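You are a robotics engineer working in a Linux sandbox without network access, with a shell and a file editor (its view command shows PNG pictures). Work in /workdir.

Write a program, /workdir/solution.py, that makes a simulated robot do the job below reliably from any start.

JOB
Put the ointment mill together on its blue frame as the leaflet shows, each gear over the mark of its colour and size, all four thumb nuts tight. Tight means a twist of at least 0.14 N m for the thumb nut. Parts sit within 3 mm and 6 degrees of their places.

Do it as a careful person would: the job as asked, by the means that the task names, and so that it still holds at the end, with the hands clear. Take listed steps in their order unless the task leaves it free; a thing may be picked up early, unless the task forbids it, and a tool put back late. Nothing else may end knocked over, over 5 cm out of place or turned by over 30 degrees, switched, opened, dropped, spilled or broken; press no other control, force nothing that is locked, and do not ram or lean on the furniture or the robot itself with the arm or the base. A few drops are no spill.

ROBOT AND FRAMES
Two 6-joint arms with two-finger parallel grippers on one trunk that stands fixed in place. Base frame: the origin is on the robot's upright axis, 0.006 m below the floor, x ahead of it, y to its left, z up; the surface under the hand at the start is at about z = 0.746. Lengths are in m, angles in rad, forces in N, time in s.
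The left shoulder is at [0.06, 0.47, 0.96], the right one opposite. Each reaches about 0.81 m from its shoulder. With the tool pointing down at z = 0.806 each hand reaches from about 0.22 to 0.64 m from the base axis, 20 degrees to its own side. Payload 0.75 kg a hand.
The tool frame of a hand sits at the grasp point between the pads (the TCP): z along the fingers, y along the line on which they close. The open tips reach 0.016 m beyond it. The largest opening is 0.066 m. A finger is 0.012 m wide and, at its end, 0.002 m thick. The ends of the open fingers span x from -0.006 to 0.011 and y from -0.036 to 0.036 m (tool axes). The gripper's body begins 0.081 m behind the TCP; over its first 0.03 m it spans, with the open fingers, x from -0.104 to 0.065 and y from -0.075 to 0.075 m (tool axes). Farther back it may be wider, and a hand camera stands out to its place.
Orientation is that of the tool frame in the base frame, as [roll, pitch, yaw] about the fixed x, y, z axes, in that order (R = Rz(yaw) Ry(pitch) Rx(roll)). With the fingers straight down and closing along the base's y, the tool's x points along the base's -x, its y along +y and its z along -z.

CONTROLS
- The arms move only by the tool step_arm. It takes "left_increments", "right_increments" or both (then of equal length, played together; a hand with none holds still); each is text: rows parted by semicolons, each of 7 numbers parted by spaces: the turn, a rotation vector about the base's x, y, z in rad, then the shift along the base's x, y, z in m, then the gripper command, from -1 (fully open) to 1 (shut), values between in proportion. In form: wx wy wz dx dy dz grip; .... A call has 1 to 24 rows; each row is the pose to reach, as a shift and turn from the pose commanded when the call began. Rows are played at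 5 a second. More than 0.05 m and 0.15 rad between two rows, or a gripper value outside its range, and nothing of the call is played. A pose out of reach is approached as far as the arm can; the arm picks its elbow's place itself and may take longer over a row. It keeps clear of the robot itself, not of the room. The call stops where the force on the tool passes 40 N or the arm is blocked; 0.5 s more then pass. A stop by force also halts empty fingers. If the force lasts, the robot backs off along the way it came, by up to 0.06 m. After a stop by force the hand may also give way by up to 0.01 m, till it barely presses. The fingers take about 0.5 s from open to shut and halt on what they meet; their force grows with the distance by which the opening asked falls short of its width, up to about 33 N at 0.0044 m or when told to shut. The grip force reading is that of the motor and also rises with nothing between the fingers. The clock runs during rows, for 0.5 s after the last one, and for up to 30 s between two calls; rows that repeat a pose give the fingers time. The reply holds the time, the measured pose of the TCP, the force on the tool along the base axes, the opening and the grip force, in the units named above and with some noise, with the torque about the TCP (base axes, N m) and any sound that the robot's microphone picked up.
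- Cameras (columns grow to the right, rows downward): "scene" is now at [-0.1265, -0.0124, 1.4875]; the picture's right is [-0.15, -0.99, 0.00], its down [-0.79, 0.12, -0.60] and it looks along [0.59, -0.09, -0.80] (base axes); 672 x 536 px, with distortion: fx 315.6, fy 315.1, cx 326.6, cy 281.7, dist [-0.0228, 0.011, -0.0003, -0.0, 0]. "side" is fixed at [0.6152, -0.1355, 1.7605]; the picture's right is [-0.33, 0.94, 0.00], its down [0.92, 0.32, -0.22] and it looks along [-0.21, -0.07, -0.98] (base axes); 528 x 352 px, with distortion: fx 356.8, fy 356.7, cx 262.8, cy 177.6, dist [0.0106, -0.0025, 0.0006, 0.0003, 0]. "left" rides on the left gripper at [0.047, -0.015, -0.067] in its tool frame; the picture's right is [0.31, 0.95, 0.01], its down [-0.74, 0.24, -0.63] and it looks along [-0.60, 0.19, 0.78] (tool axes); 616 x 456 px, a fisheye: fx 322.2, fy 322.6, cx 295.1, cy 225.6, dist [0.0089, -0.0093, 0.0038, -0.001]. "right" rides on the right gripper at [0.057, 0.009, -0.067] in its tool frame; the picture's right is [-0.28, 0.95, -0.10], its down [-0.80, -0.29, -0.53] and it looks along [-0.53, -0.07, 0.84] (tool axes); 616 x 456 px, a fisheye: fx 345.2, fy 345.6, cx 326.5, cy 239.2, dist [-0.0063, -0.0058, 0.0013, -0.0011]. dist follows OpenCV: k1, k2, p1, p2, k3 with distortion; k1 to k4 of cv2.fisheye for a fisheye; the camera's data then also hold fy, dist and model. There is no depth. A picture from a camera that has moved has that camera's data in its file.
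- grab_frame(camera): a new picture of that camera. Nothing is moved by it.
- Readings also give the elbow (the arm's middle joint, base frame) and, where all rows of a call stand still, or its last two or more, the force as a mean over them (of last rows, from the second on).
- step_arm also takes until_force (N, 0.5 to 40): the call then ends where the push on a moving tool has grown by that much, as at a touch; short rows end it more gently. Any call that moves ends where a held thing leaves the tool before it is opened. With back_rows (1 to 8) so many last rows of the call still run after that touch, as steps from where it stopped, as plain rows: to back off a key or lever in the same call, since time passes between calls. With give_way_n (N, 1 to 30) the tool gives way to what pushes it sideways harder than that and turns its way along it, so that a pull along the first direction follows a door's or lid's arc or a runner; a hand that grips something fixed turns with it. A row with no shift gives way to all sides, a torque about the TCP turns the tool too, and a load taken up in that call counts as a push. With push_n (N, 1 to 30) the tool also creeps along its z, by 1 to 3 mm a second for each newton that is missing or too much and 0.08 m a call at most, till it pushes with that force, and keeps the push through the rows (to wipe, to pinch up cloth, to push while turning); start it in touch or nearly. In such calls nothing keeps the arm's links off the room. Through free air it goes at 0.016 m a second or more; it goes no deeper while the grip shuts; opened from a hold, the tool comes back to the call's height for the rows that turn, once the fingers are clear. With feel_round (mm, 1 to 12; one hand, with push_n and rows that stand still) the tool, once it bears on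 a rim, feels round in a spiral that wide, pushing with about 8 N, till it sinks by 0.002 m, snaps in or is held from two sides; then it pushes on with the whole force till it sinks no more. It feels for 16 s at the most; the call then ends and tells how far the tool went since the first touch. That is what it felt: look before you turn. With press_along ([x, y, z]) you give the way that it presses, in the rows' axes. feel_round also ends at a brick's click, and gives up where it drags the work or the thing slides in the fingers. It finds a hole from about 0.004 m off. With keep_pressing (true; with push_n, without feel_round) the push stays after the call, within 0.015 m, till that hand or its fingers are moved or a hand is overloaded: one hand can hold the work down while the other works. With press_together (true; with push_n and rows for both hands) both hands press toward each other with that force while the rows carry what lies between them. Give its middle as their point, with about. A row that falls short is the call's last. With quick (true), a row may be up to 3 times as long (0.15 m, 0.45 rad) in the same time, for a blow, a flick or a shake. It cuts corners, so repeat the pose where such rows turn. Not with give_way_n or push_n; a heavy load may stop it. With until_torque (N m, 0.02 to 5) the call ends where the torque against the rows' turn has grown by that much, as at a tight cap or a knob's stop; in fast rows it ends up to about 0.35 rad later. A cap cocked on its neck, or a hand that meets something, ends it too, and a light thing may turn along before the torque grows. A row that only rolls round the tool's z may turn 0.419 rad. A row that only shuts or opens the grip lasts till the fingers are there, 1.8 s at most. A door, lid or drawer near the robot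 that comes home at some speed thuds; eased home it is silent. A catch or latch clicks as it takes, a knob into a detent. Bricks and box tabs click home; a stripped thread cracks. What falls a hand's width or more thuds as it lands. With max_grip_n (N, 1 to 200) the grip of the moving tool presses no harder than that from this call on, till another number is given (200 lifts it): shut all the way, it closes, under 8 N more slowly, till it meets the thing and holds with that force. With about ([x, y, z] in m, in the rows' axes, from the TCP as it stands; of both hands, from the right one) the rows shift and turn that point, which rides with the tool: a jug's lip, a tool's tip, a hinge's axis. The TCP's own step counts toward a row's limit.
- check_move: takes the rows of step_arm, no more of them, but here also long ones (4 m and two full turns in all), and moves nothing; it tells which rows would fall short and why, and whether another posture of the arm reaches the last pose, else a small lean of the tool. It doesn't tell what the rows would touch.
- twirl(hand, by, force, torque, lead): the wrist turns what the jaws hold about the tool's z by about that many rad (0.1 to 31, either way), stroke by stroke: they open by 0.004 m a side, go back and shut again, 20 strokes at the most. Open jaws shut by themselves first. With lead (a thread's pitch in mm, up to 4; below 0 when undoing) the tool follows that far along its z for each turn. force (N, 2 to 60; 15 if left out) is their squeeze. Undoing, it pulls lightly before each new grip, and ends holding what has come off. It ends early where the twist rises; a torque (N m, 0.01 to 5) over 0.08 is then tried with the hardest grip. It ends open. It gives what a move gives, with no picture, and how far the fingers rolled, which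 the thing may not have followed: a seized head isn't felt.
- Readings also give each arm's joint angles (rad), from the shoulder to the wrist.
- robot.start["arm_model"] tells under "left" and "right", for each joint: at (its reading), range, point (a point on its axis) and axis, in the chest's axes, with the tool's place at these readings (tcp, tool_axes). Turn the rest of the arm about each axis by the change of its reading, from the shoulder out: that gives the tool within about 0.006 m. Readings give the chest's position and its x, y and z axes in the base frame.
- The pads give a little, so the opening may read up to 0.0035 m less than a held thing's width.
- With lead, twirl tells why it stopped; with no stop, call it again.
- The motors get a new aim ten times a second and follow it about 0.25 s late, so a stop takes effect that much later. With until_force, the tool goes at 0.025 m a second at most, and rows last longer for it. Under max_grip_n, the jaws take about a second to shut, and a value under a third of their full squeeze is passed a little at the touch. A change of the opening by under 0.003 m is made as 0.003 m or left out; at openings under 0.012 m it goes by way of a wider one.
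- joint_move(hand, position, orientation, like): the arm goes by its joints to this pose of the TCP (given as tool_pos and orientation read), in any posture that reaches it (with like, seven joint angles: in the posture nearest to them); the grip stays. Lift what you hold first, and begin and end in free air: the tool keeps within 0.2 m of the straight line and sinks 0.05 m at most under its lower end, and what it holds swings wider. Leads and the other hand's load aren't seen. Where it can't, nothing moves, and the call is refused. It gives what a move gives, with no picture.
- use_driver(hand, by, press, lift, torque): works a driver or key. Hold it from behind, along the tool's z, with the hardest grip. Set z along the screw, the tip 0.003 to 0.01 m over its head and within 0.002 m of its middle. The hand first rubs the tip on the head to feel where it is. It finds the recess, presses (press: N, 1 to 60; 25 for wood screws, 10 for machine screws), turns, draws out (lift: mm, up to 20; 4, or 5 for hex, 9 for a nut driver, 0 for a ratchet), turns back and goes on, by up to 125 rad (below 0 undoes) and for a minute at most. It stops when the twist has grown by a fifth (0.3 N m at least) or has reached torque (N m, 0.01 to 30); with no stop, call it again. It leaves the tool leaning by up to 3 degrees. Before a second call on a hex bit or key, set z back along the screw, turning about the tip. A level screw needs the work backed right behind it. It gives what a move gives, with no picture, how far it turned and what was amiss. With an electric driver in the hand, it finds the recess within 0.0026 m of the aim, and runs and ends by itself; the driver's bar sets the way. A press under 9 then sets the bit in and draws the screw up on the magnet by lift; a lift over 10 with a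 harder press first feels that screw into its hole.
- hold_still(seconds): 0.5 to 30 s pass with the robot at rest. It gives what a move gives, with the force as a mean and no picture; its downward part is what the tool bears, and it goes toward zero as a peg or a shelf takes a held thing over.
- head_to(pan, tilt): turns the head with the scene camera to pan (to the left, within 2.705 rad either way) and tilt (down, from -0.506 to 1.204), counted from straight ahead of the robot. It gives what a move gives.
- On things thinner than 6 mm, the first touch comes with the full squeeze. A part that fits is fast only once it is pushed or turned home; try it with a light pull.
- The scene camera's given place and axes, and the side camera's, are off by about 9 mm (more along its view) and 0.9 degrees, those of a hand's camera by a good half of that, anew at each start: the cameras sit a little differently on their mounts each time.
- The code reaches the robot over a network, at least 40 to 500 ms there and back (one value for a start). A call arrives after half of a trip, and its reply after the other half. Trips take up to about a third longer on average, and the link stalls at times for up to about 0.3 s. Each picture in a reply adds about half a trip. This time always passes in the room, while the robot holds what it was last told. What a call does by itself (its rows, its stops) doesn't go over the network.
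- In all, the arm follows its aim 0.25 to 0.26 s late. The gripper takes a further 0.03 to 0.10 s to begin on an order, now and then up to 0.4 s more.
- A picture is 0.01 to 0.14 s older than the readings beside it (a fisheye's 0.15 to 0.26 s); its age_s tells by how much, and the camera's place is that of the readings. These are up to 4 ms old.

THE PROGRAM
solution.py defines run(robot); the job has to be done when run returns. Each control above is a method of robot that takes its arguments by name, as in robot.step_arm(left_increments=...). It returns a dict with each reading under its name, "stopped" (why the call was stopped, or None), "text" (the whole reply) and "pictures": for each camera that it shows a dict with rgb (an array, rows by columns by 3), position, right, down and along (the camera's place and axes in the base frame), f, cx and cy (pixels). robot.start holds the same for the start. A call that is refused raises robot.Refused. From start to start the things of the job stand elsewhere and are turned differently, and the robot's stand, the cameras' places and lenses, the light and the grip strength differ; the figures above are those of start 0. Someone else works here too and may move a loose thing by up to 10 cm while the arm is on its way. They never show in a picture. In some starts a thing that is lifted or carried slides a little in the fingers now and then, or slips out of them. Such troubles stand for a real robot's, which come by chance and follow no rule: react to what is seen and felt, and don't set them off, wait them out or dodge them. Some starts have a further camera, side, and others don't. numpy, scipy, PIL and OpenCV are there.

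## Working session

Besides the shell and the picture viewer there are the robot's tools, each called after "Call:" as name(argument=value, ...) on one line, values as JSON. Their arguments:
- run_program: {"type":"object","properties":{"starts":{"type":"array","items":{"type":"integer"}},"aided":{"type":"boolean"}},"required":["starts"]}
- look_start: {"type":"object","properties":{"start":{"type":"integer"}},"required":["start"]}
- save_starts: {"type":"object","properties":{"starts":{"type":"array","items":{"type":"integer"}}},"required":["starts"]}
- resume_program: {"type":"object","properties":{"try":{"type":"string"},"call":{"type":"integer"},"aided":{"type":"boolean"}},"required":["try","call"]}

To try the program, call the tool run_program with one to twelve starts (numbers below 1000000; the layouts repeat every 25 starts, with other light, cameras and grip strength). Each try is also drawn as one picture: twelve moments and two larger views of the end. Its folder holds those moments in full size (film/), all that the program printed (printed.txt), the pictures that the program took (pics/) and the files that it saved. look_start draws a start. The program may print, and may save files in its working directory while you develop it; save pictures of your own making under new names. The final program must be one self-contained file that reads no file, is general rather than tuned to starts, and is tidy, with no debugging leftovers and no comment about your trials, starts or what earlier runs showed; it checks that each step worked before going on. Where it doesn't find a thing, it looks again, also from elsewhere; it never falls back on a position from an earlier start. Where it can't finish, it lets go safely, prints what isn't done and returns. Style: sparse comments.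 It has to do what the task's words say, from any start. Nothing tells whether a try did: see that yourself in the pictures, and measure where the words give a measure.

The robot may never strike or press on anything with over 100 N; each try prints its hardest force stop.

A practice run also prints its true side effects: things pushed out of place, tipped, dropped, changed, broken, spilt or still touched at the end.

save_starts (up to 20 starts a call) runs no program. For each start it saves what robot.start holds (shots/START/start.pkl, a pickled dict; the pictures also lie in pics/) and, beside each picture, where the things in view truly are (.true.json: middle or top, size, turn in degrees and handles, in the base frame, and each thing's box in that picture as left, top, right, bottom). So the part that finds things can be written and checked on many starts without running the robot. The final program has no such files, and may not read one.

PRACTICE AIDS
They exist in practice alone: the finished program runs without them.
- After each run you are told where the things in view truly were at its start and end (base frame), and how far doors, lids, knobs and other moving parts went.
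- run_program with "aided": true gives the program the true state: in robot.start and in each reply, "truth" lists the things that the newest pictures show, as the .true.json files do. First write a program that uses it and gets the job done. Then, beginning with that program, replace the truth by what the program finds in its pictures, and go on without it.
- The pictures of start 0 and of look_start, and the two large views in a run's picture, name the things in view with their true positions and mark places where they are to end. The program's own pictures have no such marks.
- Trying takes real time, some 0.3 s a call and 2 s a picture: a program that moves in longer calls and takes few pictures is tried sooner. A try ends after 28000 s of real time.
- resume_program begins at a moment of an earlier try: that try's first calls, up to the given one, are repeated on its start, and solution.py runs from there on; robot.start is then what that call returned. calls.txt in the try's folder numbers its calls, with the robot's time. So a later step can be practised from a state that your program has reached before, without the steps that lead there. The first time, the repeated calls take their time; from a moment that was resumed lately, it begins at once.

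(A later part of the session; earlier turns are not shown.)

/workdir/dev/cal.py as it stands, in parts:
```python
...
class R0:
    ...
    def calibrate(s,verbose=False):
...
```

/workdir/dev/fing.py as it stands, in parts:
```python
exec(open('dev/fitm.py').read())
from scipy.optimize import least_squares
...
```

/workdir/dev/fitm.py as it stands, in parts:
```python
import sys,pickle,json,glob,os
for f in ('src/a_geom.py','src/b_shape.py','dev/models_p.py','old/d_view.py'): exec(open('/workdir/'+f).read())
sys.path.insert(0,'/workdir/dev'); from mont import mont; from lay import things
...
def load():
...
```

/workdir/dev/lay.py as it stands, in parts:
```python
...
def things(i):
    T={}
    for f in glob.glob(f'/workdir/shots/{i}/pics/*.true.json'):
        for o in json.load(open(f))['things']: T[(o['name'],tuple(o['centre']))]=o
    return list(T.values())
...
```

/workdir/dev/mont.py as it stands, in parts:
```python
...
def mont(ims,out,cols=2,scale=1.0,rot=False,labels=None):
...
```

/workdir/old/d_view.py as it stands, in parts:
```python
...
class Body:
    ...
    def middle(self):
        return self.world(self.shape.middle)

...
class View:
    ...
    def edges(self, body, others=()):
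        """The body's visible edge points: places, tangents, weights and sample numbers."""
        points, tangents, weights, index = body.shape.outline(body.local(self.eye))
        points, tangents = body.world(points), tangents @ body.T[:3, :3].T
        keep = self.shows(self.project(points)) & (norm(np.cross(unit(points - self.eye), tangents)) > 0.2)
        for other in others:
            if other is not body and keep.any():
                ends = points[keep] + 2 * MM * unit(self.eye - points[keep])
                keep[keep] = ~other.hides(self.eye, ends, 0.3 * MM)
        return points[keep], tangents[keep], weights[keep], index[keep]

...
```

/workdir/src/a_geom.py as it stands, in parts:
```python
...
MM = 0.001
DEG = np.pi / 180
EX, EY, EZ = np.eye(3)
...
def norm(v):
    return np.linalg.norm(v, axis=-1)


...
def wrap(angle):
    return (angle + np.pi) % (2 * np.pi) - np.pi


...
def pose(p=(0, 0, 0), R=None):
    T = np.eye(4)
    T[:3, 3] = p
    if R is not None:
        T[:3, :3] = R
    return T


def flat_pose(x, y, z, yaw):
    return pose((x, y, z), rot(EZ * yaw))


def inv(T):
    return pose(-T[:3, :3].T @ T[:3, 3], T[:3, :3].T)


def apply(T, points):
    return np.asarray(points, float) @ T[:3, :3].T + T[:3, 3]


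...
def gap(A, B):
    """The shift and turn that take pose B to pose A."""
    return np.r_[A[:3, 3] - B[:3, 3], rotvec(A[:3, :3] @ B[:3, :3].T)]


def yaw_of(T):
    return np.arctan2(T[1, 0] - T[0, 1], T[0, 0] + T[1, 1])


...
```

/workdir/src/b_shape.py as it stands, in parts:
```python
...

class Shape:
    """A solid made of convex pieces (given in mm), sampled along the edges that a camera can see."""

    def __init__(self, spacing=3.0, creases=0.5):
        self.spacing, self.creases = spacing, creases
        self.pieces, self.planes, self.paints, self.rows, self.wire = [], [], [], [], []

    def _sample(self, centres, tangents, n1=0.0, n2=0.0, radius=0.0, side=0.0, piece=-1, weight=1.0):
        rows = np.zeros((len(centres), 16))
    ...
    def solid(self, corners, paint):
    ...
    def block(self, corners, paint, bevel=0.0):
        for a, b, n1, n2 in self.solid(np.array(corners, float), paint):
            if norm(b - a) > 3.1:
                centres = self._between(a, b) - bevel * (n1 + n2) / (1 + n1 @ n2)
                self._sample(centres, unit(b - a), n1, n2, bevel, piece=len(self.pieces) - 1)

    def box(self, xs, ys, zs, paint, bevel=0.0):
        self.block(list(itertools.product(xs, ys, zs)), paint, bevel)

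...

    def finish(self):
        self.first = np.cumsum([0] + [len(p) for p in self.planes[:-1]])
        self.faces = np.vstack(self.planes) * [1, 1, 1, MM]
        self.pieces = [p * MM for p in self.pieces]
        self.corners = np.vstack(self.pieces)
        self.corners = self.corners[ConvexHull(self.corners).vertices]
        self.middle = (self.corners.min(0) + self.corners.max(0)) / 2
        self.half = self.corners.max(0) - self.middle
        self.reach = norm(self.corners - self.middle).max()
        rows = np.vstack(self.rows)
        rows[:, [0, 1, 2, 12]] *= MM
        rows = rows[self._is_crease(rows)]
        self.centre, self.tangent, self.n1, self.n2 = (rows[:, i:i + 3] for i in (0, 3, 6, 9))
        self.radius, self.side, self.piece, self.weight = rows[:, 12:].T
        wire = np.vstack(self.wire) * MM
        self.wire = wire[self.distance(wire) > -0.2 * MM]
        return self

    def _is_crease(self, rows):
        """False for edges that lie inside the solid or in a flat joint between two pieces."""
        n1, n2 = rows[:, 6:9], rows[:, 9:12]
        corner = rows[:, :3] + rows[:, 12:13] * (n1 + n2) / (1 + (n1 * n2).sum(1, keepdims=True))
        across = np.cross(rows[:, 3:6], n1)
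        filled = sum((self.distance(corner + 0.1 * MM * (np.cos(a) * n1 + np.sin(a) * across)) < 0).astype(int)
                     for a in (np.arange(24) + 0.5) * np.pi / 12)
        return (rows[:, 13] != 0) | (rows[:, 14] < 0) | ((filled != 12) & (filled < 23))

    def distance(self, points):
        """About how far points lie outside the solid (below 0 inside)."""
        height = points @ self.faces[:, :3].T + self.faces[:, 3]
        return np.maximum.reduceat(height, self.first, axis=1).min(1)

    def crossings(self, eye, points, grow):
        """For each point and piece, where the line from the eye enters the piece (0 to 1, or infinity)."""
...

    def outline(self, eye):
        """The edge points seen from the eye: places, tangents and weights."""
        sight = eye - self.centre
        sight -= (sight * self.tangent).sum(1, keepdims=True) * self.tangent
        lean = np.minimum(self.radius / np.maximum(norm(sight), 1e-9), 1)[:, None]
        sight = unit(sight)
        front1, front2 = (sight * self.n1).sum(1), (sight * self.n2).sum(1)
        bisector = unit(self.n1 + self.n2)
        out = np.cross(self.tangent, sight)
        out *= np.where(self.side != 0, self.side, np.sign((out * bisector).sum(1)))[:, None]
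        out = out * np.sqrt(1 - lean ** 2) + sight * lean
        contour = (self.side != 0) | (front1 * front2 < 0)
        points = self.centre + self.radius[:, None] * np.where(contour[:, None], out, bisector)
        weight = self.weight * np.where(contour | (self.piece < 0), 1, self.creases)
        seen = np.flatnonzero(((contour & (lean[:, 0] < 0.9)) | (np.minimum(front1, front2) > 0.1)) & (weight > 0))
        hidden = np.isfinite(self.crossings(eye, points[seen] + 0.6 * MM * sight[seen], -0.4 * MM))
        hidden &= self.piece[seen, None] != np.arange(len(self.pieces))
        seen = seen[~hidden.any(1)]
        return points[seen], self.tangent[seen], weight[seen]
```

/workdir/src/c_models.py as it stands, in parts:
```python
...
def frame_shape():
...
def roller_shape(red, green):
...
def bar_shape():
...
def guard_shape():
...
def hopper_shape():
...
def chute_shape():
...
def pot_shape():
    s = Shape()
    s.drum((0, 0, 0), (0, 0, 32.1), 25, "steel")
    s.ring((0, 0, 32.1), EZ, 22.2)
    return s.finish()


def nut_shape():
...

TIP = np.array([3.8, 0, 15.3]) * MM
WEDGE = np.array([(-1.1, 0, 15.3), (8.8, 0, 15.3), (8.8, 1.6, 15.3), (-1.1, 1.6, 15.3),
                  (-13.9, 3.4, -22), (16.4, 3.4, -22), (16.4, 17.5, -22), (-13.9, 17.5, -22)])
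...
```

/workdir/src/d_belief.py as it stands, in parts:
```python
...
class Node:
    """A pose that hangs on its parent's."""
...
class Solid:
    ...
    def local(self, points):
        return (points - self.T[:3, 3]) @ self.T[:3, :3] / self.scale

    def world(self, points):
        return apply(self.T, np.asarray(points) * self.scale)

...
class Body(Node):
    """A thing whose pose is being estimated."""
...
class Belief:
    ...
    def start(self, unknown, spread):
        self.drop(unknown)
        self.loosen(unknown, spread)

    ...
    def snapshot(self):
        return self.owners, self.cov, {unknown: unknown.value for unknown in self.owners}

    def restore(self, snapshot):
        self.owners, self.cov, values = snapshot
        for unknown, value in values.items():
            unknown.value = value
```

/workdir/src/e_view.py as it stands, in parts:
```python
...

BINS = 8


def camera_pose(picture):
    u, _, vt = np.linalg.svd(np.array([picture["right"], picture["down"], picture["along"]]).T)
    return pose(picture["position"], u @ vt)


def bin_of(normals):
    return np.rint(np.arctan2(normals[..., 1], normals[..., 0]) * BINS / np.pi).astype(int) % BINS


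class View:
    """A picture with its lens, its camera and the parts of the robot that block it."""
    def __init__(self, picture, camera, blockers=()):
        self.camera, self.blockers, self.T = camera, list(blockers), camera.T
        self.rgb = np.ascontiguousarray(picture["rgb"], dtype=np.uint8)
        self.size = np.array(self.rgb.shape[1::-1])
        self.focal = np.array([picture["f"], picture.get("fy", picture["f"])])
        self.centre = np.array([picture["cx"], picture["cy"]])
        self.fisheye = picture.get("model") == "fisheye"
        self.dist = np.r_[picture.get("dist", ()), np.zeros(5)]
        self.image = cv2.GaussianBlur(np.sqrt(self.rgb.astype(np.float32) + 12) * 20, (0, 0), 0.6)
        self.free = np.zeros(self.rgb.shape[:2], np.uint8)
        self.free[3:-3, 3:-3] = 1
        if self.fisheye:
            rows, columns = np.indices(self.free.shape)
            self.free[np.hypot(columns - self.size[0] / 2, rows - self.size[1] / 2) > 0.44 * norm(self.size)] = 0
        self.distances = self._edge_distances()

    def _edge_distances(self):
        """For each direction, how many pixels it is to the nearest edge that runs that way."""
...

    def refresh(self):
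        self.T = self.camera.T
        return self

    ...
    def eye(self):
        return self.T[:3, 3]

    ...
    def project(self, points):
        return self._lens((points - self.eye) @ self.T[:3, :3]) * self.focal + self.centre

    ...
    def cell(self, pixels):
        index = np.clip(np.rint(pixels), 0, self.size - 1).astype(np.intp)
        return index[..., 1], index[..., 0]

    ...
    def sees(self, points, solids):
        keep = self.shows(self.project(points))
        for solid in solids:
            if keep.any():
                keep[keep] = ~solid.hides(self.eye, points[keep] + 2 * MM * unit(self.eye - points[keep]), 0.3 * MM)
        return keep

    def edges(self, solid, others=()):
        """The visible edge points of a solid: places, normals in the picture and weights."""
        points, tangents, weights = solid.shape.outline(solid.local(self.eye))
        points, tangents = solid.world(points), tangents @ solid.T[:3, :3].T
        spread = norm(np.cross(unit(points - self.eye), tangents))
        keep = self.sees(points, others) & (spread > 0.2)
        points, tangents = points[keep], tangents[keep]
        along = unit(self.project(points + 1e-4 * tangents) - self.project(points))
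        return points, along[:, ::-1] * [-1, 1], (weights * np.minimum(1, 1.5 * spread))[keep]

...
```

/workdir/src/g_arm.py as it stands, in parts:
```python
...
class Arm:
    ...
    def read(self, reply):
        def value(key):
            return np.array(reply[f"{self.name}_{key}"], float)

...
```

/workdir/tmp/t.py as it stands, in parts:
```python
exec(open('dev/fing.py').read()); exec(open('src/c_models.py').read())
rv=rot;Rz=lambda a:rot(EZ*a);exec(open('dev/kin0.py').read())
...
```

View /workdir/tmp/m.png

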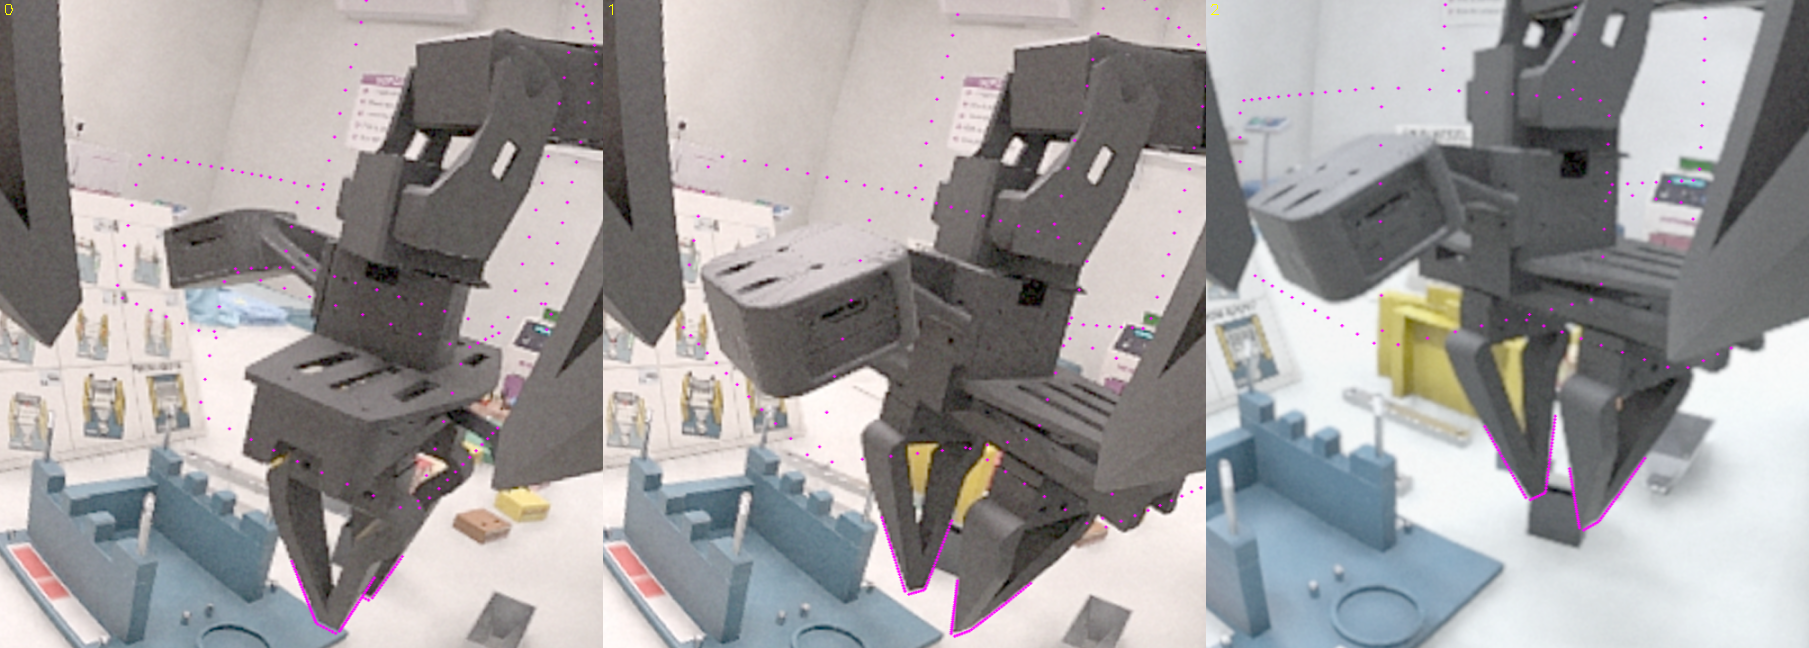

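```bash
cd /workdir; export OMP_NUM_THREADS=1 OPENBLAS_NUM_THREADS=1
python3 - <<'E'
s=open('src/c_models.py').read()
a=s.index('TIP = np.array'); 
s=s[:a]+'''WEDGE = np.array([(-1.5, 0, 15.7), (8.4, 0, 15.7), (8.4, 1.6, 15.7), (-1.5, 1.6, 15.7),
                  (-14.3, 3.4, -21.6), (16, 3.4, -21.6), (16, 17.5, -21.6), (-14.3, 17.5, -21.6)])


def finger_shape(side):
    s = Shape(1.5, creases=0.0)
    knee = [(x, y, -44) for x in (-22, 22) for y in (5.3, 27)]
    root = [(x, y, z) for x, z in ((-24, -50), (30, -49), (34, -58), (-24, -81), (28, -81)) for y in (5.3, 34)]
    for corners in (WEDGE, np.vstack([WEDGE[4:], knee]), np.vstack([knee, root])):
        s.block(corners * [1, side, 1], "black")
    s.finish()
    s.weight = s.weight * (s.centre[:, 2] > -20 * MM)
    return s


def palm_shape():
    s = Shape(8.0)
    s.box((-32, 32), (-75, 75), (-108, -81), "black")
    s.box((-106, -32), (-26, 26), (-142, -93), "black")
    s.box((32, 72), (-34, 34), (-112, -60), "black")
    s.box((-35, 35), (-35, 35), (-230, -108), "black")
    return s.finish()


def link_shape():
    s = Shape(20.0)
    s.box((-32, 32), (-32, 32), (-320, 0), "black")
    return s.finish()


FINGERS = {side: finger_shape(side) for side in (-1, 1)}
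PALM, LINK = palm_shape(), link_shape()


'''
open('src/c_models.py','w').write(s)
s=open('src/b_shape.py').read()
s=s.replace("""        self.wire = wire[self.distance(wire) > -0.2 * MM]
        return self
""","""        self.wire = wire[self.distance(wire) > -0.2 * MM]
        self.inside = self._inside()
        return self

    def _inside(self):
        \"\"\"Points inside the pieces, a fair share of them for each paint.\"\"\"
        rng, points = np.random.default_rng(0), []
        sizes = np.array([np.prod(np.sort(np.ptp(piece, axis=0))[1:]) for piece in self.pieces])
        for paint in sorted(set(self.paints)):
            chance = sizes * (np.array(self.paints) == paint)
            for i in rng.choice(len(sizes), round(6 + 30 * chance.sum() / sizes.sum()), p=chance / chance.sum()):
                points.append(rng.dirichlet(np.full(len(self.pieces[i]), 3 / len(self.pieces[i]))) @ self.pieces[i])
        return np.array(points)
""")
s=s.replace("""    def outline(self, eye):""","""    def surface(self, eye):
        \"\"\"Points of the surface seen from the eye, and the number of each one's paint.\"\"\"
        enter = self.crossings(eye, self.inside, 0.1 * MM)
        paints = np.array([PAINTS.index(paint) for paint in self.paints])
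        return eye + enter.min(1, keepdims=True) * (self.inside - eye), paints[enter.argmin(1)]

    def outline(self, eye):""")
s=s.replace("class Shape:",'PAINTS = ("blue", "yellow", "red", "green", "brass", "black", "white", "steel")\n\n\nclass Shape:')
open('src/b_shape.py','w').write(s)
E
cat >> dev/off.py <<'E'
SH={'mill frame':frame_shape(),'drive roller':roller_shape(12.9,22.7),'feed roller':roller_shape(24.2,0),'outlet roller':roller_shape(0,14.2),'clamp bar':bar_shape(),'gear guard':guard_shape(),'hopper':hopper_shape(),'outlet chute':chute_shape(),'catch pot':pot_shape(),'thumb nut':nut_shape()}
def truthT(o,S):
    sh=SH[o['name']]; m=sh.middle.copy()
    if 'roller' in o['name']: m=np.array({'d':(0,0,4),'f':(-7.5,0,3.5),'o':(7.5,0,6)}[o['name'][0]])*MM
    return flat_pose(*o['centre'],o['yaw']*DEG-(np.pi/2 if 'chute' in o['name'] else 0))@pose(-m*S)
E
cat > tmp/t2.py <<'E'
__name__='x'; exec(open('dev/cal.py').read())
R0.js=0.0003; C={}; SS={}; EE={}
for n in (1,2,7,8,9,13):
    r=R0(n); r.calibrate(); S=r.scale.value[0]; G=r.frame.T@inv(truthT(r.tf,S)); G=pose(r.frame.T[:3,3]-truthT(r.tf,S)[:3,3]); P=[]
    for o in r.truth:
        if o['name'] in SH and o['name']!='mill frame':
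            T=inv(r.table.T)@G@truthT(o,S); ro='roller' in o['name']
            if not ro: T[2,3]=0
            b=Body(o['name'],SH[o['name']],r.table,T,r.scale); b.T0=b.T; r.belief.start(b.offset,[.003,.003,.002*ro,.03*ro,0,.02]); P.append(b)
    V=[v for v in r.views]
    for b in P:
        W=[v for v in V if norm(v.eye-b.T[:3,3])<0.5]
        fit(r.belief,[(v,b) for v in W],P+[r.frame]); EE.setdefault(b.name,[]).append(np.r_[gap(b.T,b.T0)*1000,b.offset.value[2,3]/S*1000])
        sn=r.belief.snapshot()
        for v in W:
            s=fit(r.belief,[(v,b)],P+[r.frame],False); r.belief.restore(sn)
            if s[1]>25: SS.setdefault(b.name,[]).append(s[0])
    A=np.array([b.T0[:2,3] for b in P]); Bq=np.array([b.T[:2,3] for b in P]); a=A[:,0]+1j*A[:,1]; bb=Bq[:,0]+1j*Bq[:,1]; k=np.polyfit(a,bb,1); print(n,'metric',abs(k[0]).round(4),'rms',(abs(np.polyval(k,a)-bb)**2).mean()**.5*1000,'S ratio',S/(sum(r.tf['size'])/.576))
    for v in V:
        f=cv2.GaussianBlur(v.rgb.astype(np.float32),(0,0),1); px=f[::4,::4].reshape(-1,3); mx=px.max(1); w=np.median(px[(mx>.7*np.percentile(mx,90))&(px.min(1)>.75*mx)],0); hsv=cv2.cvtColor(f/w,cv2.COLOR_RGB2HSV)
        for b in P+[r.frame]:
            so=b.solid(); p,l=b.shape.surface(so.local(v.eye)); p=so.world(p); k=v.sees(p,[o.solid() for o in P+[r.frame]+v.blockers if o is not b])
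            for c,i in zip(hsv[v.cell(v.project(p[k]))],l[k]): C.setdefault((PAINTS[i],b.name.split()[-1]),[]).append(c)
for k in SS: print(k,'share',np.percentile(SS[k],[0,10,50,90]),'err',np.mean(EE[k],0).round(1),np.std(EE[k],0).round(1))
for k in sorted(C):
    c=np.array(C[k]); c[:,0]=(c[:,0]+60)%360-60; print(k,len(c),*[np.percentile(c[:,j],[3,15,50,85,97]).round(2 if j else 0) for j in range(3)])
E
time python3 tmp/t2.py
```

```text
1 metric 0.9989 rms 0.8258808633741688 S ratio 0.9930631043167846
2 metric 1.0009 rms 2.3053842279519916 S ratio 0.9935111512498359
7 metric 0.9989 rms 0.43618530424603424 S ratio 0.9937323155026031
8 metric 0.9994 rms 0.5747669671898468 S ratio 0.9929165337652094
9 metric 0.9996 rms 1.145225771719108 S ratio 0.9952499257938393
13 metric 0.9988 rms 0.49508423275170305 S ratio 0.993975633743175
drive roller share [0.61 0.68 0.77 0.82] err [  0.1  -0.2  -0.5  -0.7 -10.2  -0.4  35.5] [0.4 0.2 0.2 1.9 6.6 5.1 0.1]
feed roller share [0.61 0.72 0.78 0.86] err [ 0.8  0.2  0.2 -0.2 -3.8  1.6 36.2] [0.3 0.3 0.5 0.8 2.3 6.6 0.2]
outlet roller share [0.67 0.7  0.78 0.82] err [ 0.3  0.1 -0.1 -0.6 -7.5  3.6 36.1] [0.3 0.2 0.5 1.8 4.7 5.3 0.3]
clamp bar share [0.41 0.67 0.78 0.88] err [-0.7  0.4 -0.4  0.   0.  -3.1  0. ] [0.5 0.2 0.1 0.  0.  5.9 0. ]
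gear guard share [0.65 0.77 0.85 0.92] err [-0.4  0.4 -0.4 -0.   0.  -3.7  0. ] [0.6 0.4 0.1 0.  0.  7.9 0. ]
hopper share [0.52 0.6  0.66 0.75] err [ 0.1  0.5 -0.4 -0.   0.  -4.   0. ] [0.6 0.5 0.1 0.  0.  2.2 0. ]
outlet chute share [0.05 0.14 0.24 0.38] err [ 1.5 -1.8 -0.4  0.  -0.  -6.8 -0. ] [ 1.6  1.9  0.1  0.   0.  10.7  0. ]
catch pot share [0.52 0.61 0.78 0.94] err [ 0.5  0.1 -0.4  0.  -0.  -0.   0. ] [0.3 0.5 0.1 0.  0.  0.  0. ]
thumb nut share [0.81 0.89 0.92 0.95] err [ 0.5  0.3 -0.4  0.   0.  -0.   0. ] [0.3 0.7 0.1 0.  0.  0.  0. ]
('black', 'chute') 329 [ 80. 163. 193. 209. 229.] [0.01 0.03 0.06 0.11 0.14] [0.19 0.21 0.24 0.58 0.8 ]
('black', 'nut') 6486 [ 96. 204. 227. 243. 264.] [0.02 0.04 0.07 0.11 0.16] [0.16 0.25 0.38 0.49 0.56]
('blue', 'frame') 3621 [193. 202. 206. 210. 220.] [0.14 0.26 0.41 0.57 0.65] [0.22 0.32 0.45 0.68 0.92]
('brass', 'roller') 2413 [26. 31. 34. 41. 70.] [0.18 0.43 0.61 0.75 0.85] [0.34 0.44 0.54 0.68 0.88]
('green', 'roller') 1850 [103. 126. 130. 135. 146.] [0.18 0.31 0.45 0.55 0.61] [0.36 0.51 0.63 0.76 0.86]
('red', 'roller') 688 [-1.  3.  8. 15. 24.] [0.22 0.4  0.61 0.77 0.87] [0.28 0.39 0.63 0.78 0.89]
('steel', 'bar') 4418 [-20.  33. 211. 252. 276.] [0.01 0.02 0.05 0.12 0.25] [0.66 0.79 1.05 1.49 1.73]
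('steel', 'chute') 2347 [-25.  52. 192. 237. 270.] [0.   0.01 0.03 0.09 0.2 ] [0.11 0.32 0.72 1.04 1.26]
('steel', 'frame') 662 [110. 200. 208. 222. 245.] [0.02 0.05 0.14 0.37 0.5 ] [0.36 0.43 0.62 0.86 1.09]
('steel', 'hopper') 1685 [112. 186. 213. 231. 255.] [0.01 0.03 0.05 0.1  0.16] [0.35 0.42 0.58 0.76 1.15]
('steel', 'pot') 2043 [-40.  21. 185. 251. 281.] [0.01 0.01 0.02 0.05 0.13] [0.44 0.55 0.72 0.91 1.11]
('white', 'roller') 4324 [-43.   7. 169. 256. 284.] [0.   0.01 0.02 0.09 0.16] [0.61 0.88 1.12 1.35 1.51]
('yellow', 'guard') 3392 [39. 42. 44. 49. 56.] [0.39 0.54 0.7  0.8  0.89] [0.45 0.65 0.89 1.22 1.37]
real	1m3.316s
user	1m1.547s
sys	0m1.678s
```

```bash
cd /workdir; export OMP_NUM_THREADS=1 OPENBLAS_NUM_THREADS=1
sed -i "s/-(np.pi\/2 if 'chute' in o\['name'\] else 0)//" dev/off.py
python3 - <<'E'
s=open('src/e_view.py').read()
s=s.replace("""BINS = 8
""","""BINS = 8
# For each paint, the range of hue, saturation and brightness against the room's white.
COLOURS = (((185, 0.2, 0), (228, 1, 9)), ((36, 0.38, 0.3), (62, 1, 9)), ((-20, 0.35, 0), (20, 1, 9)),
           ((95, 0.25, 0), (160, 1, 9)), ((20, 0.33, 0), (52, 1, 9)), ((-60, 0, 0), (300, 0.22, 0.6)),
           ((-60, 0, 0.6), (300, 0.2, 9)), ((-60, 0, 0), (300, 0.22, 9)))
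""")
s=s.replace("""        self.distances = self._edge_distances()
""","""        self.distances, self.paints = self._edge_distances(), self._paints()

    def _paints(self):
        smooth = cv2.GaussianBlur(self.rgb.astype(np.float32), (0, 0), 1) + 1
        pixels = smooth[::4, ::4].reshape(-1, 3)
        pixels = pixels[pixels.max(1) >= 0.7 * np.percentile(pixels.max(1), 90)]
        paleness = pixels.min(1) / pixels.max(1)
        hsv = cv2.cvtColor(smooth / np.median(pixels[paleness >= min(0.75, np.median(paleness))], 0), cv2.COLOR_RGB2HSV)
        hsv[..., 0] = (hsv[..., 0] + 60) % 360 - 60
        return np.array([cv2.inRange(hsv, np.array(low, float), np.array(high, float)) > 0 for low, high in COLOURS])
""")
s=s.replace("""    def refresh(self):""","""    def uncovered(self, solids):
        mask = self.free.copy()
        for solid in solids:
            for piece in solid.shape.pieces:
                corners = solid.world((piece[:, None] + piece[::2]).reshape(-1, 3) / 2)
                corners = corners[(corners - self.eye) @ self.T[:3, 2] > 0.01]
                if len(corners):
                    cv2.fillConvexPoly(mask, cv2.convexHull(np.rint(self.project(corners)).astype(np.int32)), 0)
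        return cv2.erode(mask, np.ones((3, 3), np.uint8))

    def evidence(self, solids, width):
        \"\"\"For each edge direction and each paint, what a pixel says for it where the solids don't explain it.\"\"\"
        near = 1 / (1 + (self.distances / np.float32(width)) ** 2)
        edges = [layer - cv2.blur(layer, (int(10 * width) | 1,) * 2) for layer in near]
        return np.concatenate([edges, self.paints - np.float32(0.6)]) * self.uncovered(solids)

    def refresh(self):""")
open('src/e_view.py','w').write(s)
s=open('src/f_fit.py').read()
s+='''def paint_share(views, body, others):
    """How well the colours agree, for the paint that agrees least."""
    solid, hits, counts = body.solid(), np.zeros(len(PAINTS)), np.zeros(len(PAINTS))
    for view in views:
        points, paints = body.shape.surface(solid.local(view.refresh().eye))
        points = solid.world(points)
        seen = view.sees(points, [other.solid() for other in others + view.blockers if other is not body])
        np.add.at(hits, paints, seen * view.paints[(paints, *view.cell(view.project(points)))])
        np.add.at(counts, paints, seen)
    return min(((hits + 2) / (counts + 2))[PAINTS.index(paint)] for paint in body.shape.paints
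               if paint != "steel" or set(body.shape.paints) == {"steel"})


TILE, CELLS = 0.14, 29
OFFSETS = np.array(list(itertools.product(np.linspace(-1, 1, CELLS), repeat=2)))
KNOTS = np.array(list(itertools.product((-1, 0, 1), (-1, 0, 1), (0,))))
BLEND = np.prod([np.where(k == 0, 1 - u * u, u * (u + k) / 2)
                 for u, k in zip(OFFSETS.T[..., None], KNOTS.T)], 0).astype(np.float32)


def tile_merit(view, evidence, solid):
    """How well the picture bears out the solid at each cell of the tile around it."""
    points, normals, weights = view.edges(solid, framed=False)
    every = slice(None, None, len(points) // 70 + 1)
    spots, paints = solid.shape.surface(solid.local(view.eye))
    points = np.vstack([points[every], solid.world(spots[::2])])
    layers = np.r_[bin_of(normals[every]), BINS + paints[::2]]
    weights = np.r_[weights[every] / weights[every].sum(), np.full(len(spots[::2]), 0.35 / len(spots[::2]))]
    knots = view.project(points + KNOTS[:, None] * TILE / 2).astype(np.float32) + np.float32(0.5)
    columns, rows = (np.clip(BLEND @ knots[..., i], 0, int(view.size[i]) - 1).astype(np.int32) for i in (0, 1))
    return evidence.take((layers * view.size[1] + rows) * view.size[0] + columns) @ weights.astype(np.float32)


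def scan(views, body, rest, region, others):
    """The poses on the table, turned from `rest` about the upright, at which the body shows best."""
    others = [other.solid() for other in others if other is not body]
    hiding = [others + [b.solid() for b in view.refresh().blockers] for view in views]
    arc = 2 * np.pi / body.shape.folds
    count = int(arc * norm(apply(rest, body.shape.corners)[:, :2]).max() / (7 * MM)) + 1
    wanted = [PAINTS.index(paint) for paint in set(body.shape.paints)]
    evidence, peaks = {}, []
    for x, y in itertools.product(*(np.arange(low + TILE / 2, high + TILE / 2 - MM, TILE) for low, high in region)):
        height = apply(rest, body.shape.middle)[2]
        probes = np.c_[OFFSETS[::4] * (TILE / 2 + 0.7 * body.shape.reach) + (x, y), np.full(len(OFFSETS[::4]), height)]
        seen = [view.sees(probes, solids) for view, solids in zip(views, hiding)]
        worth = [s.mean() ** 2 / max(0.3, norm(view.eye - (x, y, height))) for view, s in zip(views, seen)]
        chosen = [i for i in np.argsort(worth)[::-1][:3] if seen[i].mean() > 0.15]
        shown = [views[i].paints[(slice(None), *views[i].cell(views[i].project(probes[seen[i]])))] for i in chosen]
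        if not chosen or not np.hstack(shown)[wanted].any(1).all():
            continue
        for i in chosen:
            if i not in evidence:
                evidence[i] = views[i].evidence(hiding[i], np.clip(0.7 / (views[i].eye[2] - height), 1.2, 4))
        yaws = np.arange(count) * arc / count
        merits = np.array([np.mean([tile_merit(views[i], evidence[i], body.solid(flat_pose(x, y, 0, yaw) @ rest))
                                    for i in chosen], 0) for yaw in yaws])
        best = merits.max(0).reshape(CELLS, CELLS)
        for cell in np.flatnonzero(best == cv2.dilate(best, np.ones((5, 5), np.uint8))):
            T = flat_pose(*(OFFSETS[cell] * TILE / 2 + (x, y)), 0, yaws[merits[:, cell].argmax()]) @ rest
            peaks.append((best.flat[cell], T))
    return sorted(peaks, key=lambda peak: -peak[0])


'''
open('src/f_fit.py','w').write(s)
s=open('src/e_view.py').read()
s=s.replace("def edges(self, solid, others=()):","def edges(self, solid, others=(), framed=True):").replace("keep = self.sees(points, others) & (spread > 0.2)","keep = (spread > 0.2) & (self.sees(points, others) if framed else True)")
open('src/e_view.py','w').write(s)
s=open('src/b_shape.py').read()
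s=s.replace("""    def finish(self):
""","""    def finish(self, folds=1):
        \"\"\"`folds` tells how often the shape looks about the same in a turn about its z.\"\"\"
        self.folds = folds
""")
open('src/b_shape.py','w').write(s)
import re
s=open('src/c_models.py').read()
for n,k in (('bar',2),('guard',2),('hopper',2),('pot',99),('nut',99)):
    a=s.index('def %s_shape'%n); s=s[:a]+s[a:].replace('s.finish()','s.finish(%d)'%k,1)
open('src/c_models.py','w').write(s)
E
cat > tmp/t2.py <<'E'
__name__='x'; exec(open('dev/cal.py').read())
R0.js=0.0003
for n in map(int,sys.argv[1:]):
    r=R0(n); REG=((.2,.76),(-.6,.38)); t=time.time()
    b=Body('f',SH['mill frame'],r.table,np.eye(4),r.scale); pk=scan(r.views[:1],b,pose(EZ*.74),REG,[])
    print(n,'frame',[(round(float(s),2),int(norm(T[:2,3]-r.tf['centre'][:2])*1000),int(yaw_of(T)/DEG-r.tf['yaw'])) for s,T in pk[:3]],round(time.time()-t,1))
    r.calibrate(); S=r.scale.value[0]; G=pose(r.frame.T[:3,3]-truthT(r.tf,S)[:3,3]); P=[r.frame]
    V=[r.views[i] for i in (0,1,2,3,5,6,9,10,11,13,14)]
    for name in ('gear guard','drive roller','feed roller','outlet roller','outlet chute','thumb nut','hopper','catch pot','clamp bar'):
        t=time.time(); TT=[G@truthT(o,S) for o in r.truth if o['name']==name]
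        b=Body(name,SH[name],r.table,np.eye(4),r.scale); pk=scan(V,b,pose(EZ*(r.table.T[2,3]+.036*S*('roller' in name))),REG,P)
        out=[]
        for s,T in pk[:len(TT)+4]:
            k=np.argmin([norm(T[:2,3]-A[:2,3]) for A in TT]); d=norm(T[:2,3]-TT[k][:2,3])*1000
            out.append('%.2f:'%s+('#%d %dmm %d°'%(k,d,wrap(yaw_of(T)-yaw_of(TT[k]))/DEG*(b.shape.folds<9)) if d<30 else 'x'))
        print('  ',name,' | '.join(out),'t%.1f'%(time.time()-t))
        P+=[Body(name,SH[name],None,T,r.scale) for T in TT]
E
python3 tmp/t2.py 1 2 > tmp/a.txt & python3 tmp/t2.py 7 8 >tmp/b.txt; wait; cat tmp/a.txt tmp/b.txt
```

```text
1 frame [(0.34, 17, 0), (0.22, 24, -1), (0.21, 34, -4)] 8.7
   gear guard 0.27:#0 11mm 171° | 0.26:#1 3mm -1° | 0.22:#0 0mm -179° | 0.20:#0 21mm -179° | 0.18:x | 0.17:x t3.2
   drive roller 0.35:#0 0mm -1° | 0.29:x | 0.25:x | 0.25:x | 0.22:x t2.2
   feed roller 0.45:#0 2mm 0° | 0.20:x | 0.18:x | 0.16:x | 0.15:x t4.0
   outlet roller 0.23:#0 2mm -2° | 0.20:#0 5mm -7° | 0.12:x | 0.12:x | 0.11:x t1.7
   outlet chute 0.44:#0 3mm -1° | 0.25:x | 0.23:x | 0.23:x | 0.23:x t3.7
   thumb nut 0.70:#0 2mm 0° | 0.54:#3 3mm 0° | 0.38:#1 1mm 0° | 0.35:#2 3mm 0° | 0.24:x | 0.23:x | 0.22:x | 0.18:#2 8mm 0° t0.5
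   hopper 0.41:#0 2mm 179° | 0.25:x | 0.25:x | 0.25:#0 22mm 179° | 0.24:x t3.7
   catch pot 0.32:#0 2mm 0° | 0.28:x | 0.26:x | 0.25:x | 0.24:x t0.6
   clamp bar 0.41:#1 4mm 179° | 0.40:#0 2mm 179° | 0.38:#1 11mm 179° | 0.35:x | 0.35:#0 4mm 179° | 0.33:x t3.2
2 frame [(0.26, 13, 1), (0.24, 52, 177), (0.23, 37, 177)] 10.4
   gear guard 0.45:#1 5mm 1° | 0.31:#0 2mm -178° | 0.24:#0 11mm -173° | 0.21:x | 0.20:x | 0.19:x t2.9
   drive roller 0.45:#0 1mm 0° | 0.27:x | 0.25:x | 0.13:x | 0.13:x t3.4
   feed roller 0.40:#0 3mm 0° | 0.22:x | 0.15:x | 0.14:x | 0.14:x t5.1
   outlet roller 0.28:#0 5mm 3° | 0.14:x | 0.13:x | 0.13:#0 15mm 12° | 0.13:x t3.3
   outlet chute 0.42:#0 0mm 2° | 0.24:x | 0.22:x | 0.22:x | 0.21:x t3.9
   thumb nut 0.67:#2 3mm 0° | 0.61:#0 4mm 0° | 0.61:#3 1mm 0° | 0.53:#1 0mm 0° | 0.30:#1 4mm 0° | 0.16:x | 0.13:x | 0.13:x t0.5
   hopper 0.38:#0 3mm -179° | 0.24:x | 0.23:x | 0.23:x | 0.23:x t3.8
   catch pot 0.59:#0 2mm 0° | 0.53:#0 2mm 0° | 0.22:x | 0.22:x | 0.22:x t0.6
   clamp bar 0.44:#0 1mm -179° | 0.36:#1 1mm -178° | 0.31:x | 0.31:x | 0.31:x | 0.29:x t3.1
7 frame [(0.32, 23, 2), (0.24, 51, 180), (0.23, 34, 7)] 11.8
   gear guard 0.32:#1 2mm -2° | 0.23:#0 1mm -178° | 0.19:#1 29mm -25° | 0.18:#0 24mm -178° | 0.18:x | 0.18:x t3.1
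   drive roller 0.27:x | 0.21:#0 1mm 0° | 0.21:x | 0.14:x | 0.13:x t1.5
   feed roller 0.35:#0 1mm 1° | 0.15:x | 0.15:x | 0.14:x | 0.14:x t4.2
   outlet roller 0.21:#0 1mm -1° | 0.12:x | 0.11:x | 0.11:x | 0.11:x t2.1
   outlet chute 0.40:#0 2mm -4° | 0.23:x | 0.23:x | 0.21:x | 0.21:x t4.0
   thumb nut 0.70:#2 0mm 0° | 0.59:#3 2mm 0° | 0.52:#1 1mm 0° | 0.35:#0 0mm 0° | 0.17:x | 0.14:x | 0.13:x | 0.13:x t0.5
   hopper 0.36:#0 2mm 179° | 0.26:#0 20mm 179° | 0.25:x | 0.24:x | 0.24:x t3.8
   catch pot 0.34:#0 1mm 0° | 0.23:x | 0.23:x | 0.22:x | 0.21:x t0.6
   clamp bar 0.47:#1 1mm -178° | 0.42:#0 2mm 179° | 0.34:x | 0.31:x | 0.29:x | 0.29:x t3.0
8 frame [(0.21, 17, 0), (0.17, 19, 0), (0.14, 175, 131)] 9.3
   gear guard 0.40:#0 0mm -179° | 0.39:#1 5mm -1° | 0.20:#0 22mm 170° | 0.17:x | 0.17:x | 0.16:x t2.8
   drive roller 0.34:#0 2mm -2° | 0.29:x | 0.18:x | 0.13:x | 0.11:#0 17mm 177° t2.5
   feed roller 0.31:x | 0.30:#0 1mm -1° | 0.17:x | 0.12:x | 0.12:x t6.0
   outlet roller 0.40:#0 1mm 0° | 0.13:x | 0.12:x | 0.12:x | 0.12:x t2.6
   outlet chute 0.34:#0 2mm -4° | 0.23:x | 0.22:x | 0.21:x | 0.21:x t3.9
   thumb nut 0.64:#0 2mm 0° | 0.58:#1 2mm 0° | 0.51:#3 3mm 0° | 0.44:#2 3mm 0° | 0.34:#3 4mm 0° | 0.17:x | 0.15:x | 0.14:x t0.5
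   hopper 0.40:#0 2mm 177° | 0.27:#0 26mm 177° | 0.24:x | 0.24:x | 0.23:x t4.0
   catch pot 0.46:#0 2mm 0° | 0.23:x | 0.23:x | 0.22:x | 0.22:x t0.6
   clamp bar 0.41:#0 1mm 178° | 0.36:#1 2mm 177° | 0.34:#0 1mm 178° | 0.31:x | 0.30:x | 0.28:x t3.2
```

```bash
cd /workdir; export OMP_NUM_THREADS=1 OPENBLAS_NUM_THREADS=1
cat > tmp/t2.py <<'E'
exec(open('dev/fitm.py').read())
bodies,views=load(); b=[b for b in bodies if b.name=='outlet roller'][0]
V=sorted(views.items(),key=lambda kv:norm(kv[1].eye-b.middle)); ims=[]
for f,v in V:
    q=v.project(b.middle+np.array(list(itertools.product((-.1,.1),(-.09,.09),(-.04,.02)))))
    if len(v.edges(b,bodies)[0])>120:
        x0,y0=np.maximum(q.min(0),0).astype(int); x1,y1=np.minimum(q.max(0),v.size).astype(int); s=min(600/(x1-x0),430/(y1-y0))
        ims.append(cv2.resize((255*(v.rgb[y0:y1,x0:x1,::-1]/255.)**.7).astype(np.uint8),None,fx=s,fy=s,interpolation=cv2.INTER_CUBIC)[::-1,::-1].copy()); print(f,norm(v.eye-b.middle))
mont(ims[:6],'tmp/m.png',3)
E
python3 tmp/t2.py
```

```text
Traceback (most recent call last):
  File "/workdir/tmp/t2.py", line 6, in <module>
    if len(v.edges(b,bodies)[0])>120:
           ~~~~~~~^^^^^^^^^^
  File "<string>", line 89, in edges
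ValueError: not enough values to unpack (expected 4, got 3)
```

View /workdir/tmp/m.png

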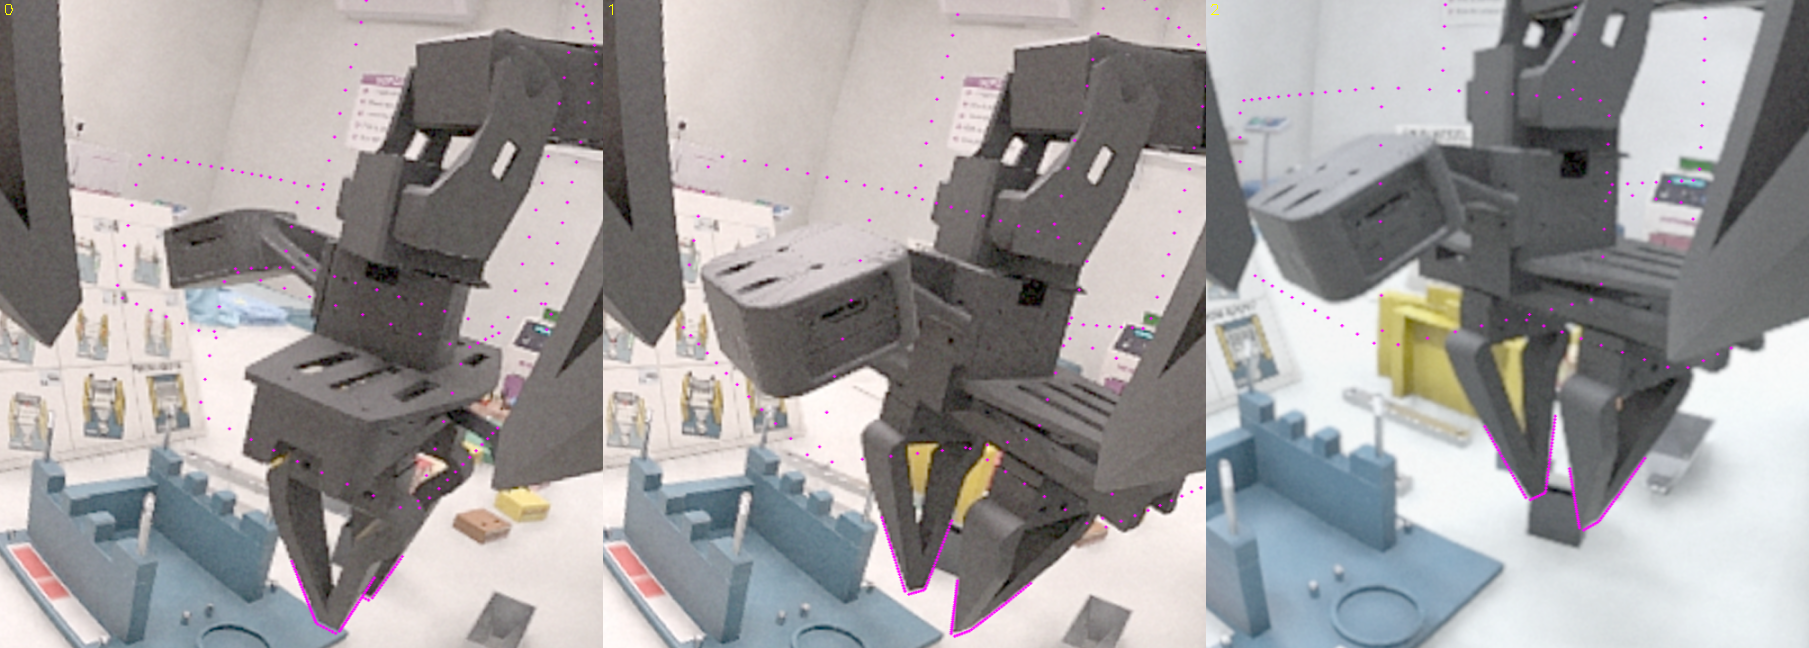

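```bash
cd /workdir; export OMP_NUM_THREADS=1 OPENBLAS_NUM_THREADS=1; rm tmp/m.png
sed -i 's/points, tangents, weights, index = body.shape.outline(body.local(self.eye))/points, tangents, weights = body.shape.outline(body.local(self.eye)); index = weights/' old/d_view.py
python3 tmp/t2.py | head -6
```

```text
runs/005_start0/shot05.pkl 0.16495641253274151
runs/005_start0/shot01.pkl 0.20048874395928792
runs/005_start0/shot02.pkl 0.20394830091880348
runs/005_start0/shot00.pkl 0.21535329682840237
runs/005_start0/shot04.pkl 0.2181193115413738
runs/005_start0/shot10.pkl 0.28115278985099573
```

View /workdir/tmp/m.png

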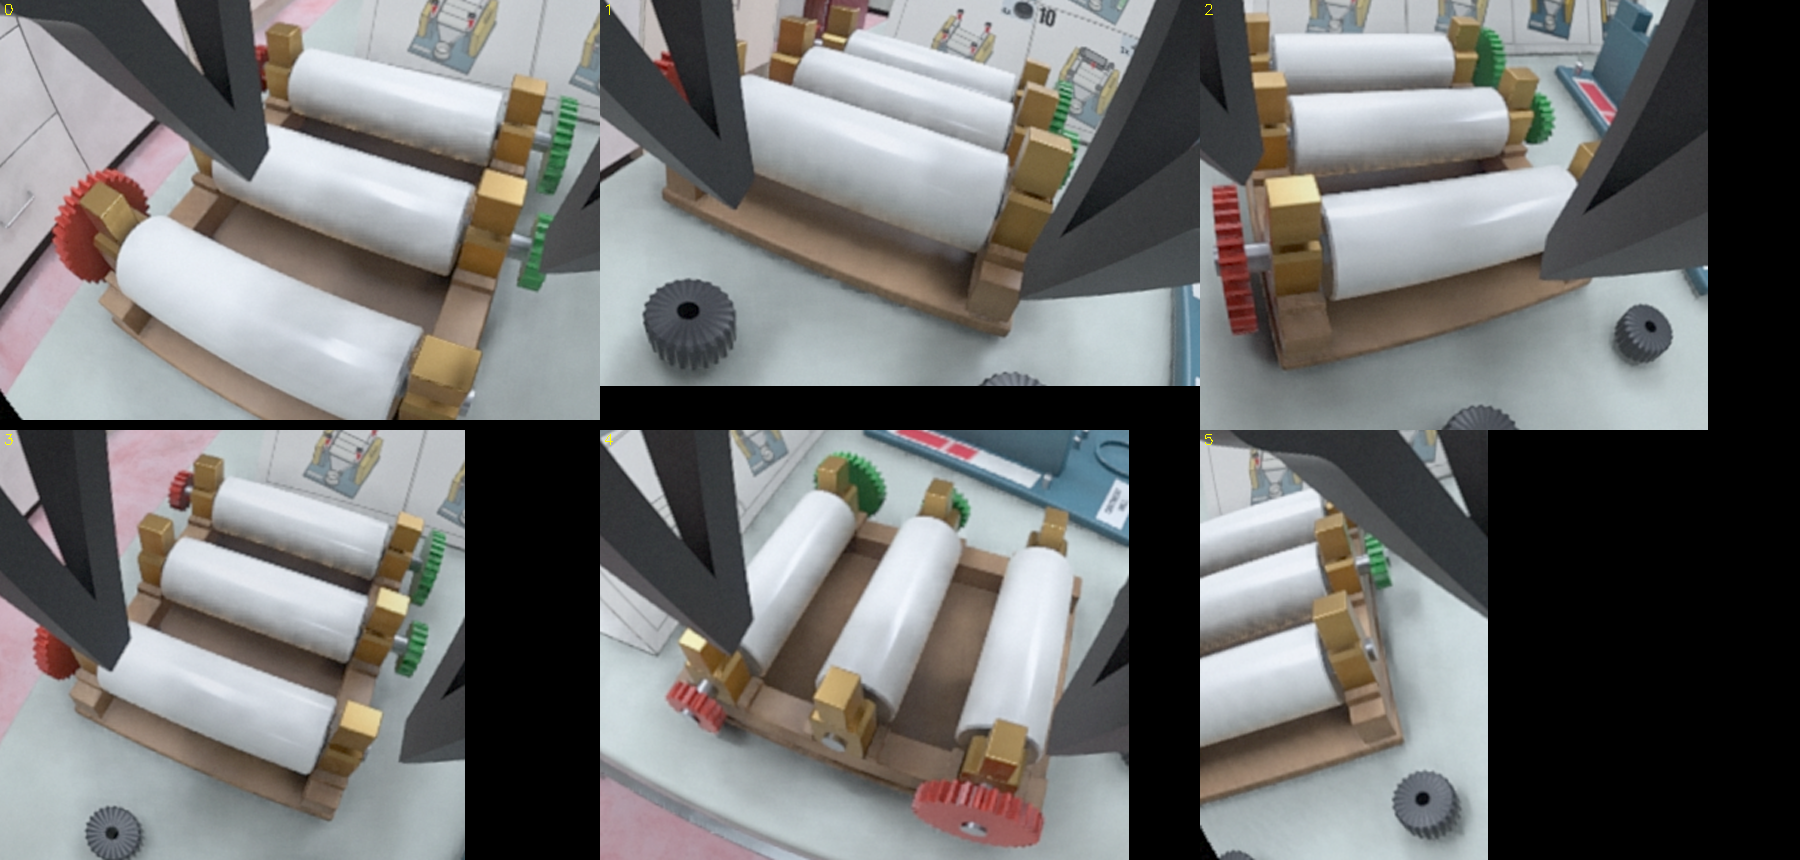

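```bash
cd /workdir; export OMP_NUM_THREADS=1 OPENBLAS_NUM_THREADS=1
cat > tmp/t2.py <<'E'
exec(open('dev/off.py').read())
for i in range(25):
    T=things(i); f=[o for o in T if o['name']=='mill frame'][0]
    for o in T:
        if 'leaflet' in o['name']: print(i,o['centre'],o['size'],o['yaw'],'frame',f['centre'][:2])
ims=[]
for i in range(1,25,2):
    s=pickle.load(open(f'shots/{i}/start.pkl','rb')); c='side' if 'side' in s['pictures'] else 'scene'; p=s['pictures'][c]; v=View(p,Node(None,camera_pose(p))); z=[o for o in things(i) if o['name']=='mill frame'][0]['foot_top_z'][0]
    X,Y=np.meshgrid(np.arange(1.0,0.1,-.0025),np.arange(.45,-.7,-.0025),indexing='ij')
    im=cv2.remap(v.rgb[:,:,::-1].copy(),v.project(np.stack([X,Y,X*0+z],-1)).astype(np.float32),None,cv2.INTER_CUBIC)
    for x in (.2,.7,.8): cv2.line(im,(0,int((1-x)*400)),(460,int((1-x)*400)),(255,0,0))
    ims.append(im)
mont(ims,'tmp/m.png',4,labels=[str(i) for i in range(1,25,2)])
E
python3 tmp/t2.py
```

```text
(no output)
```

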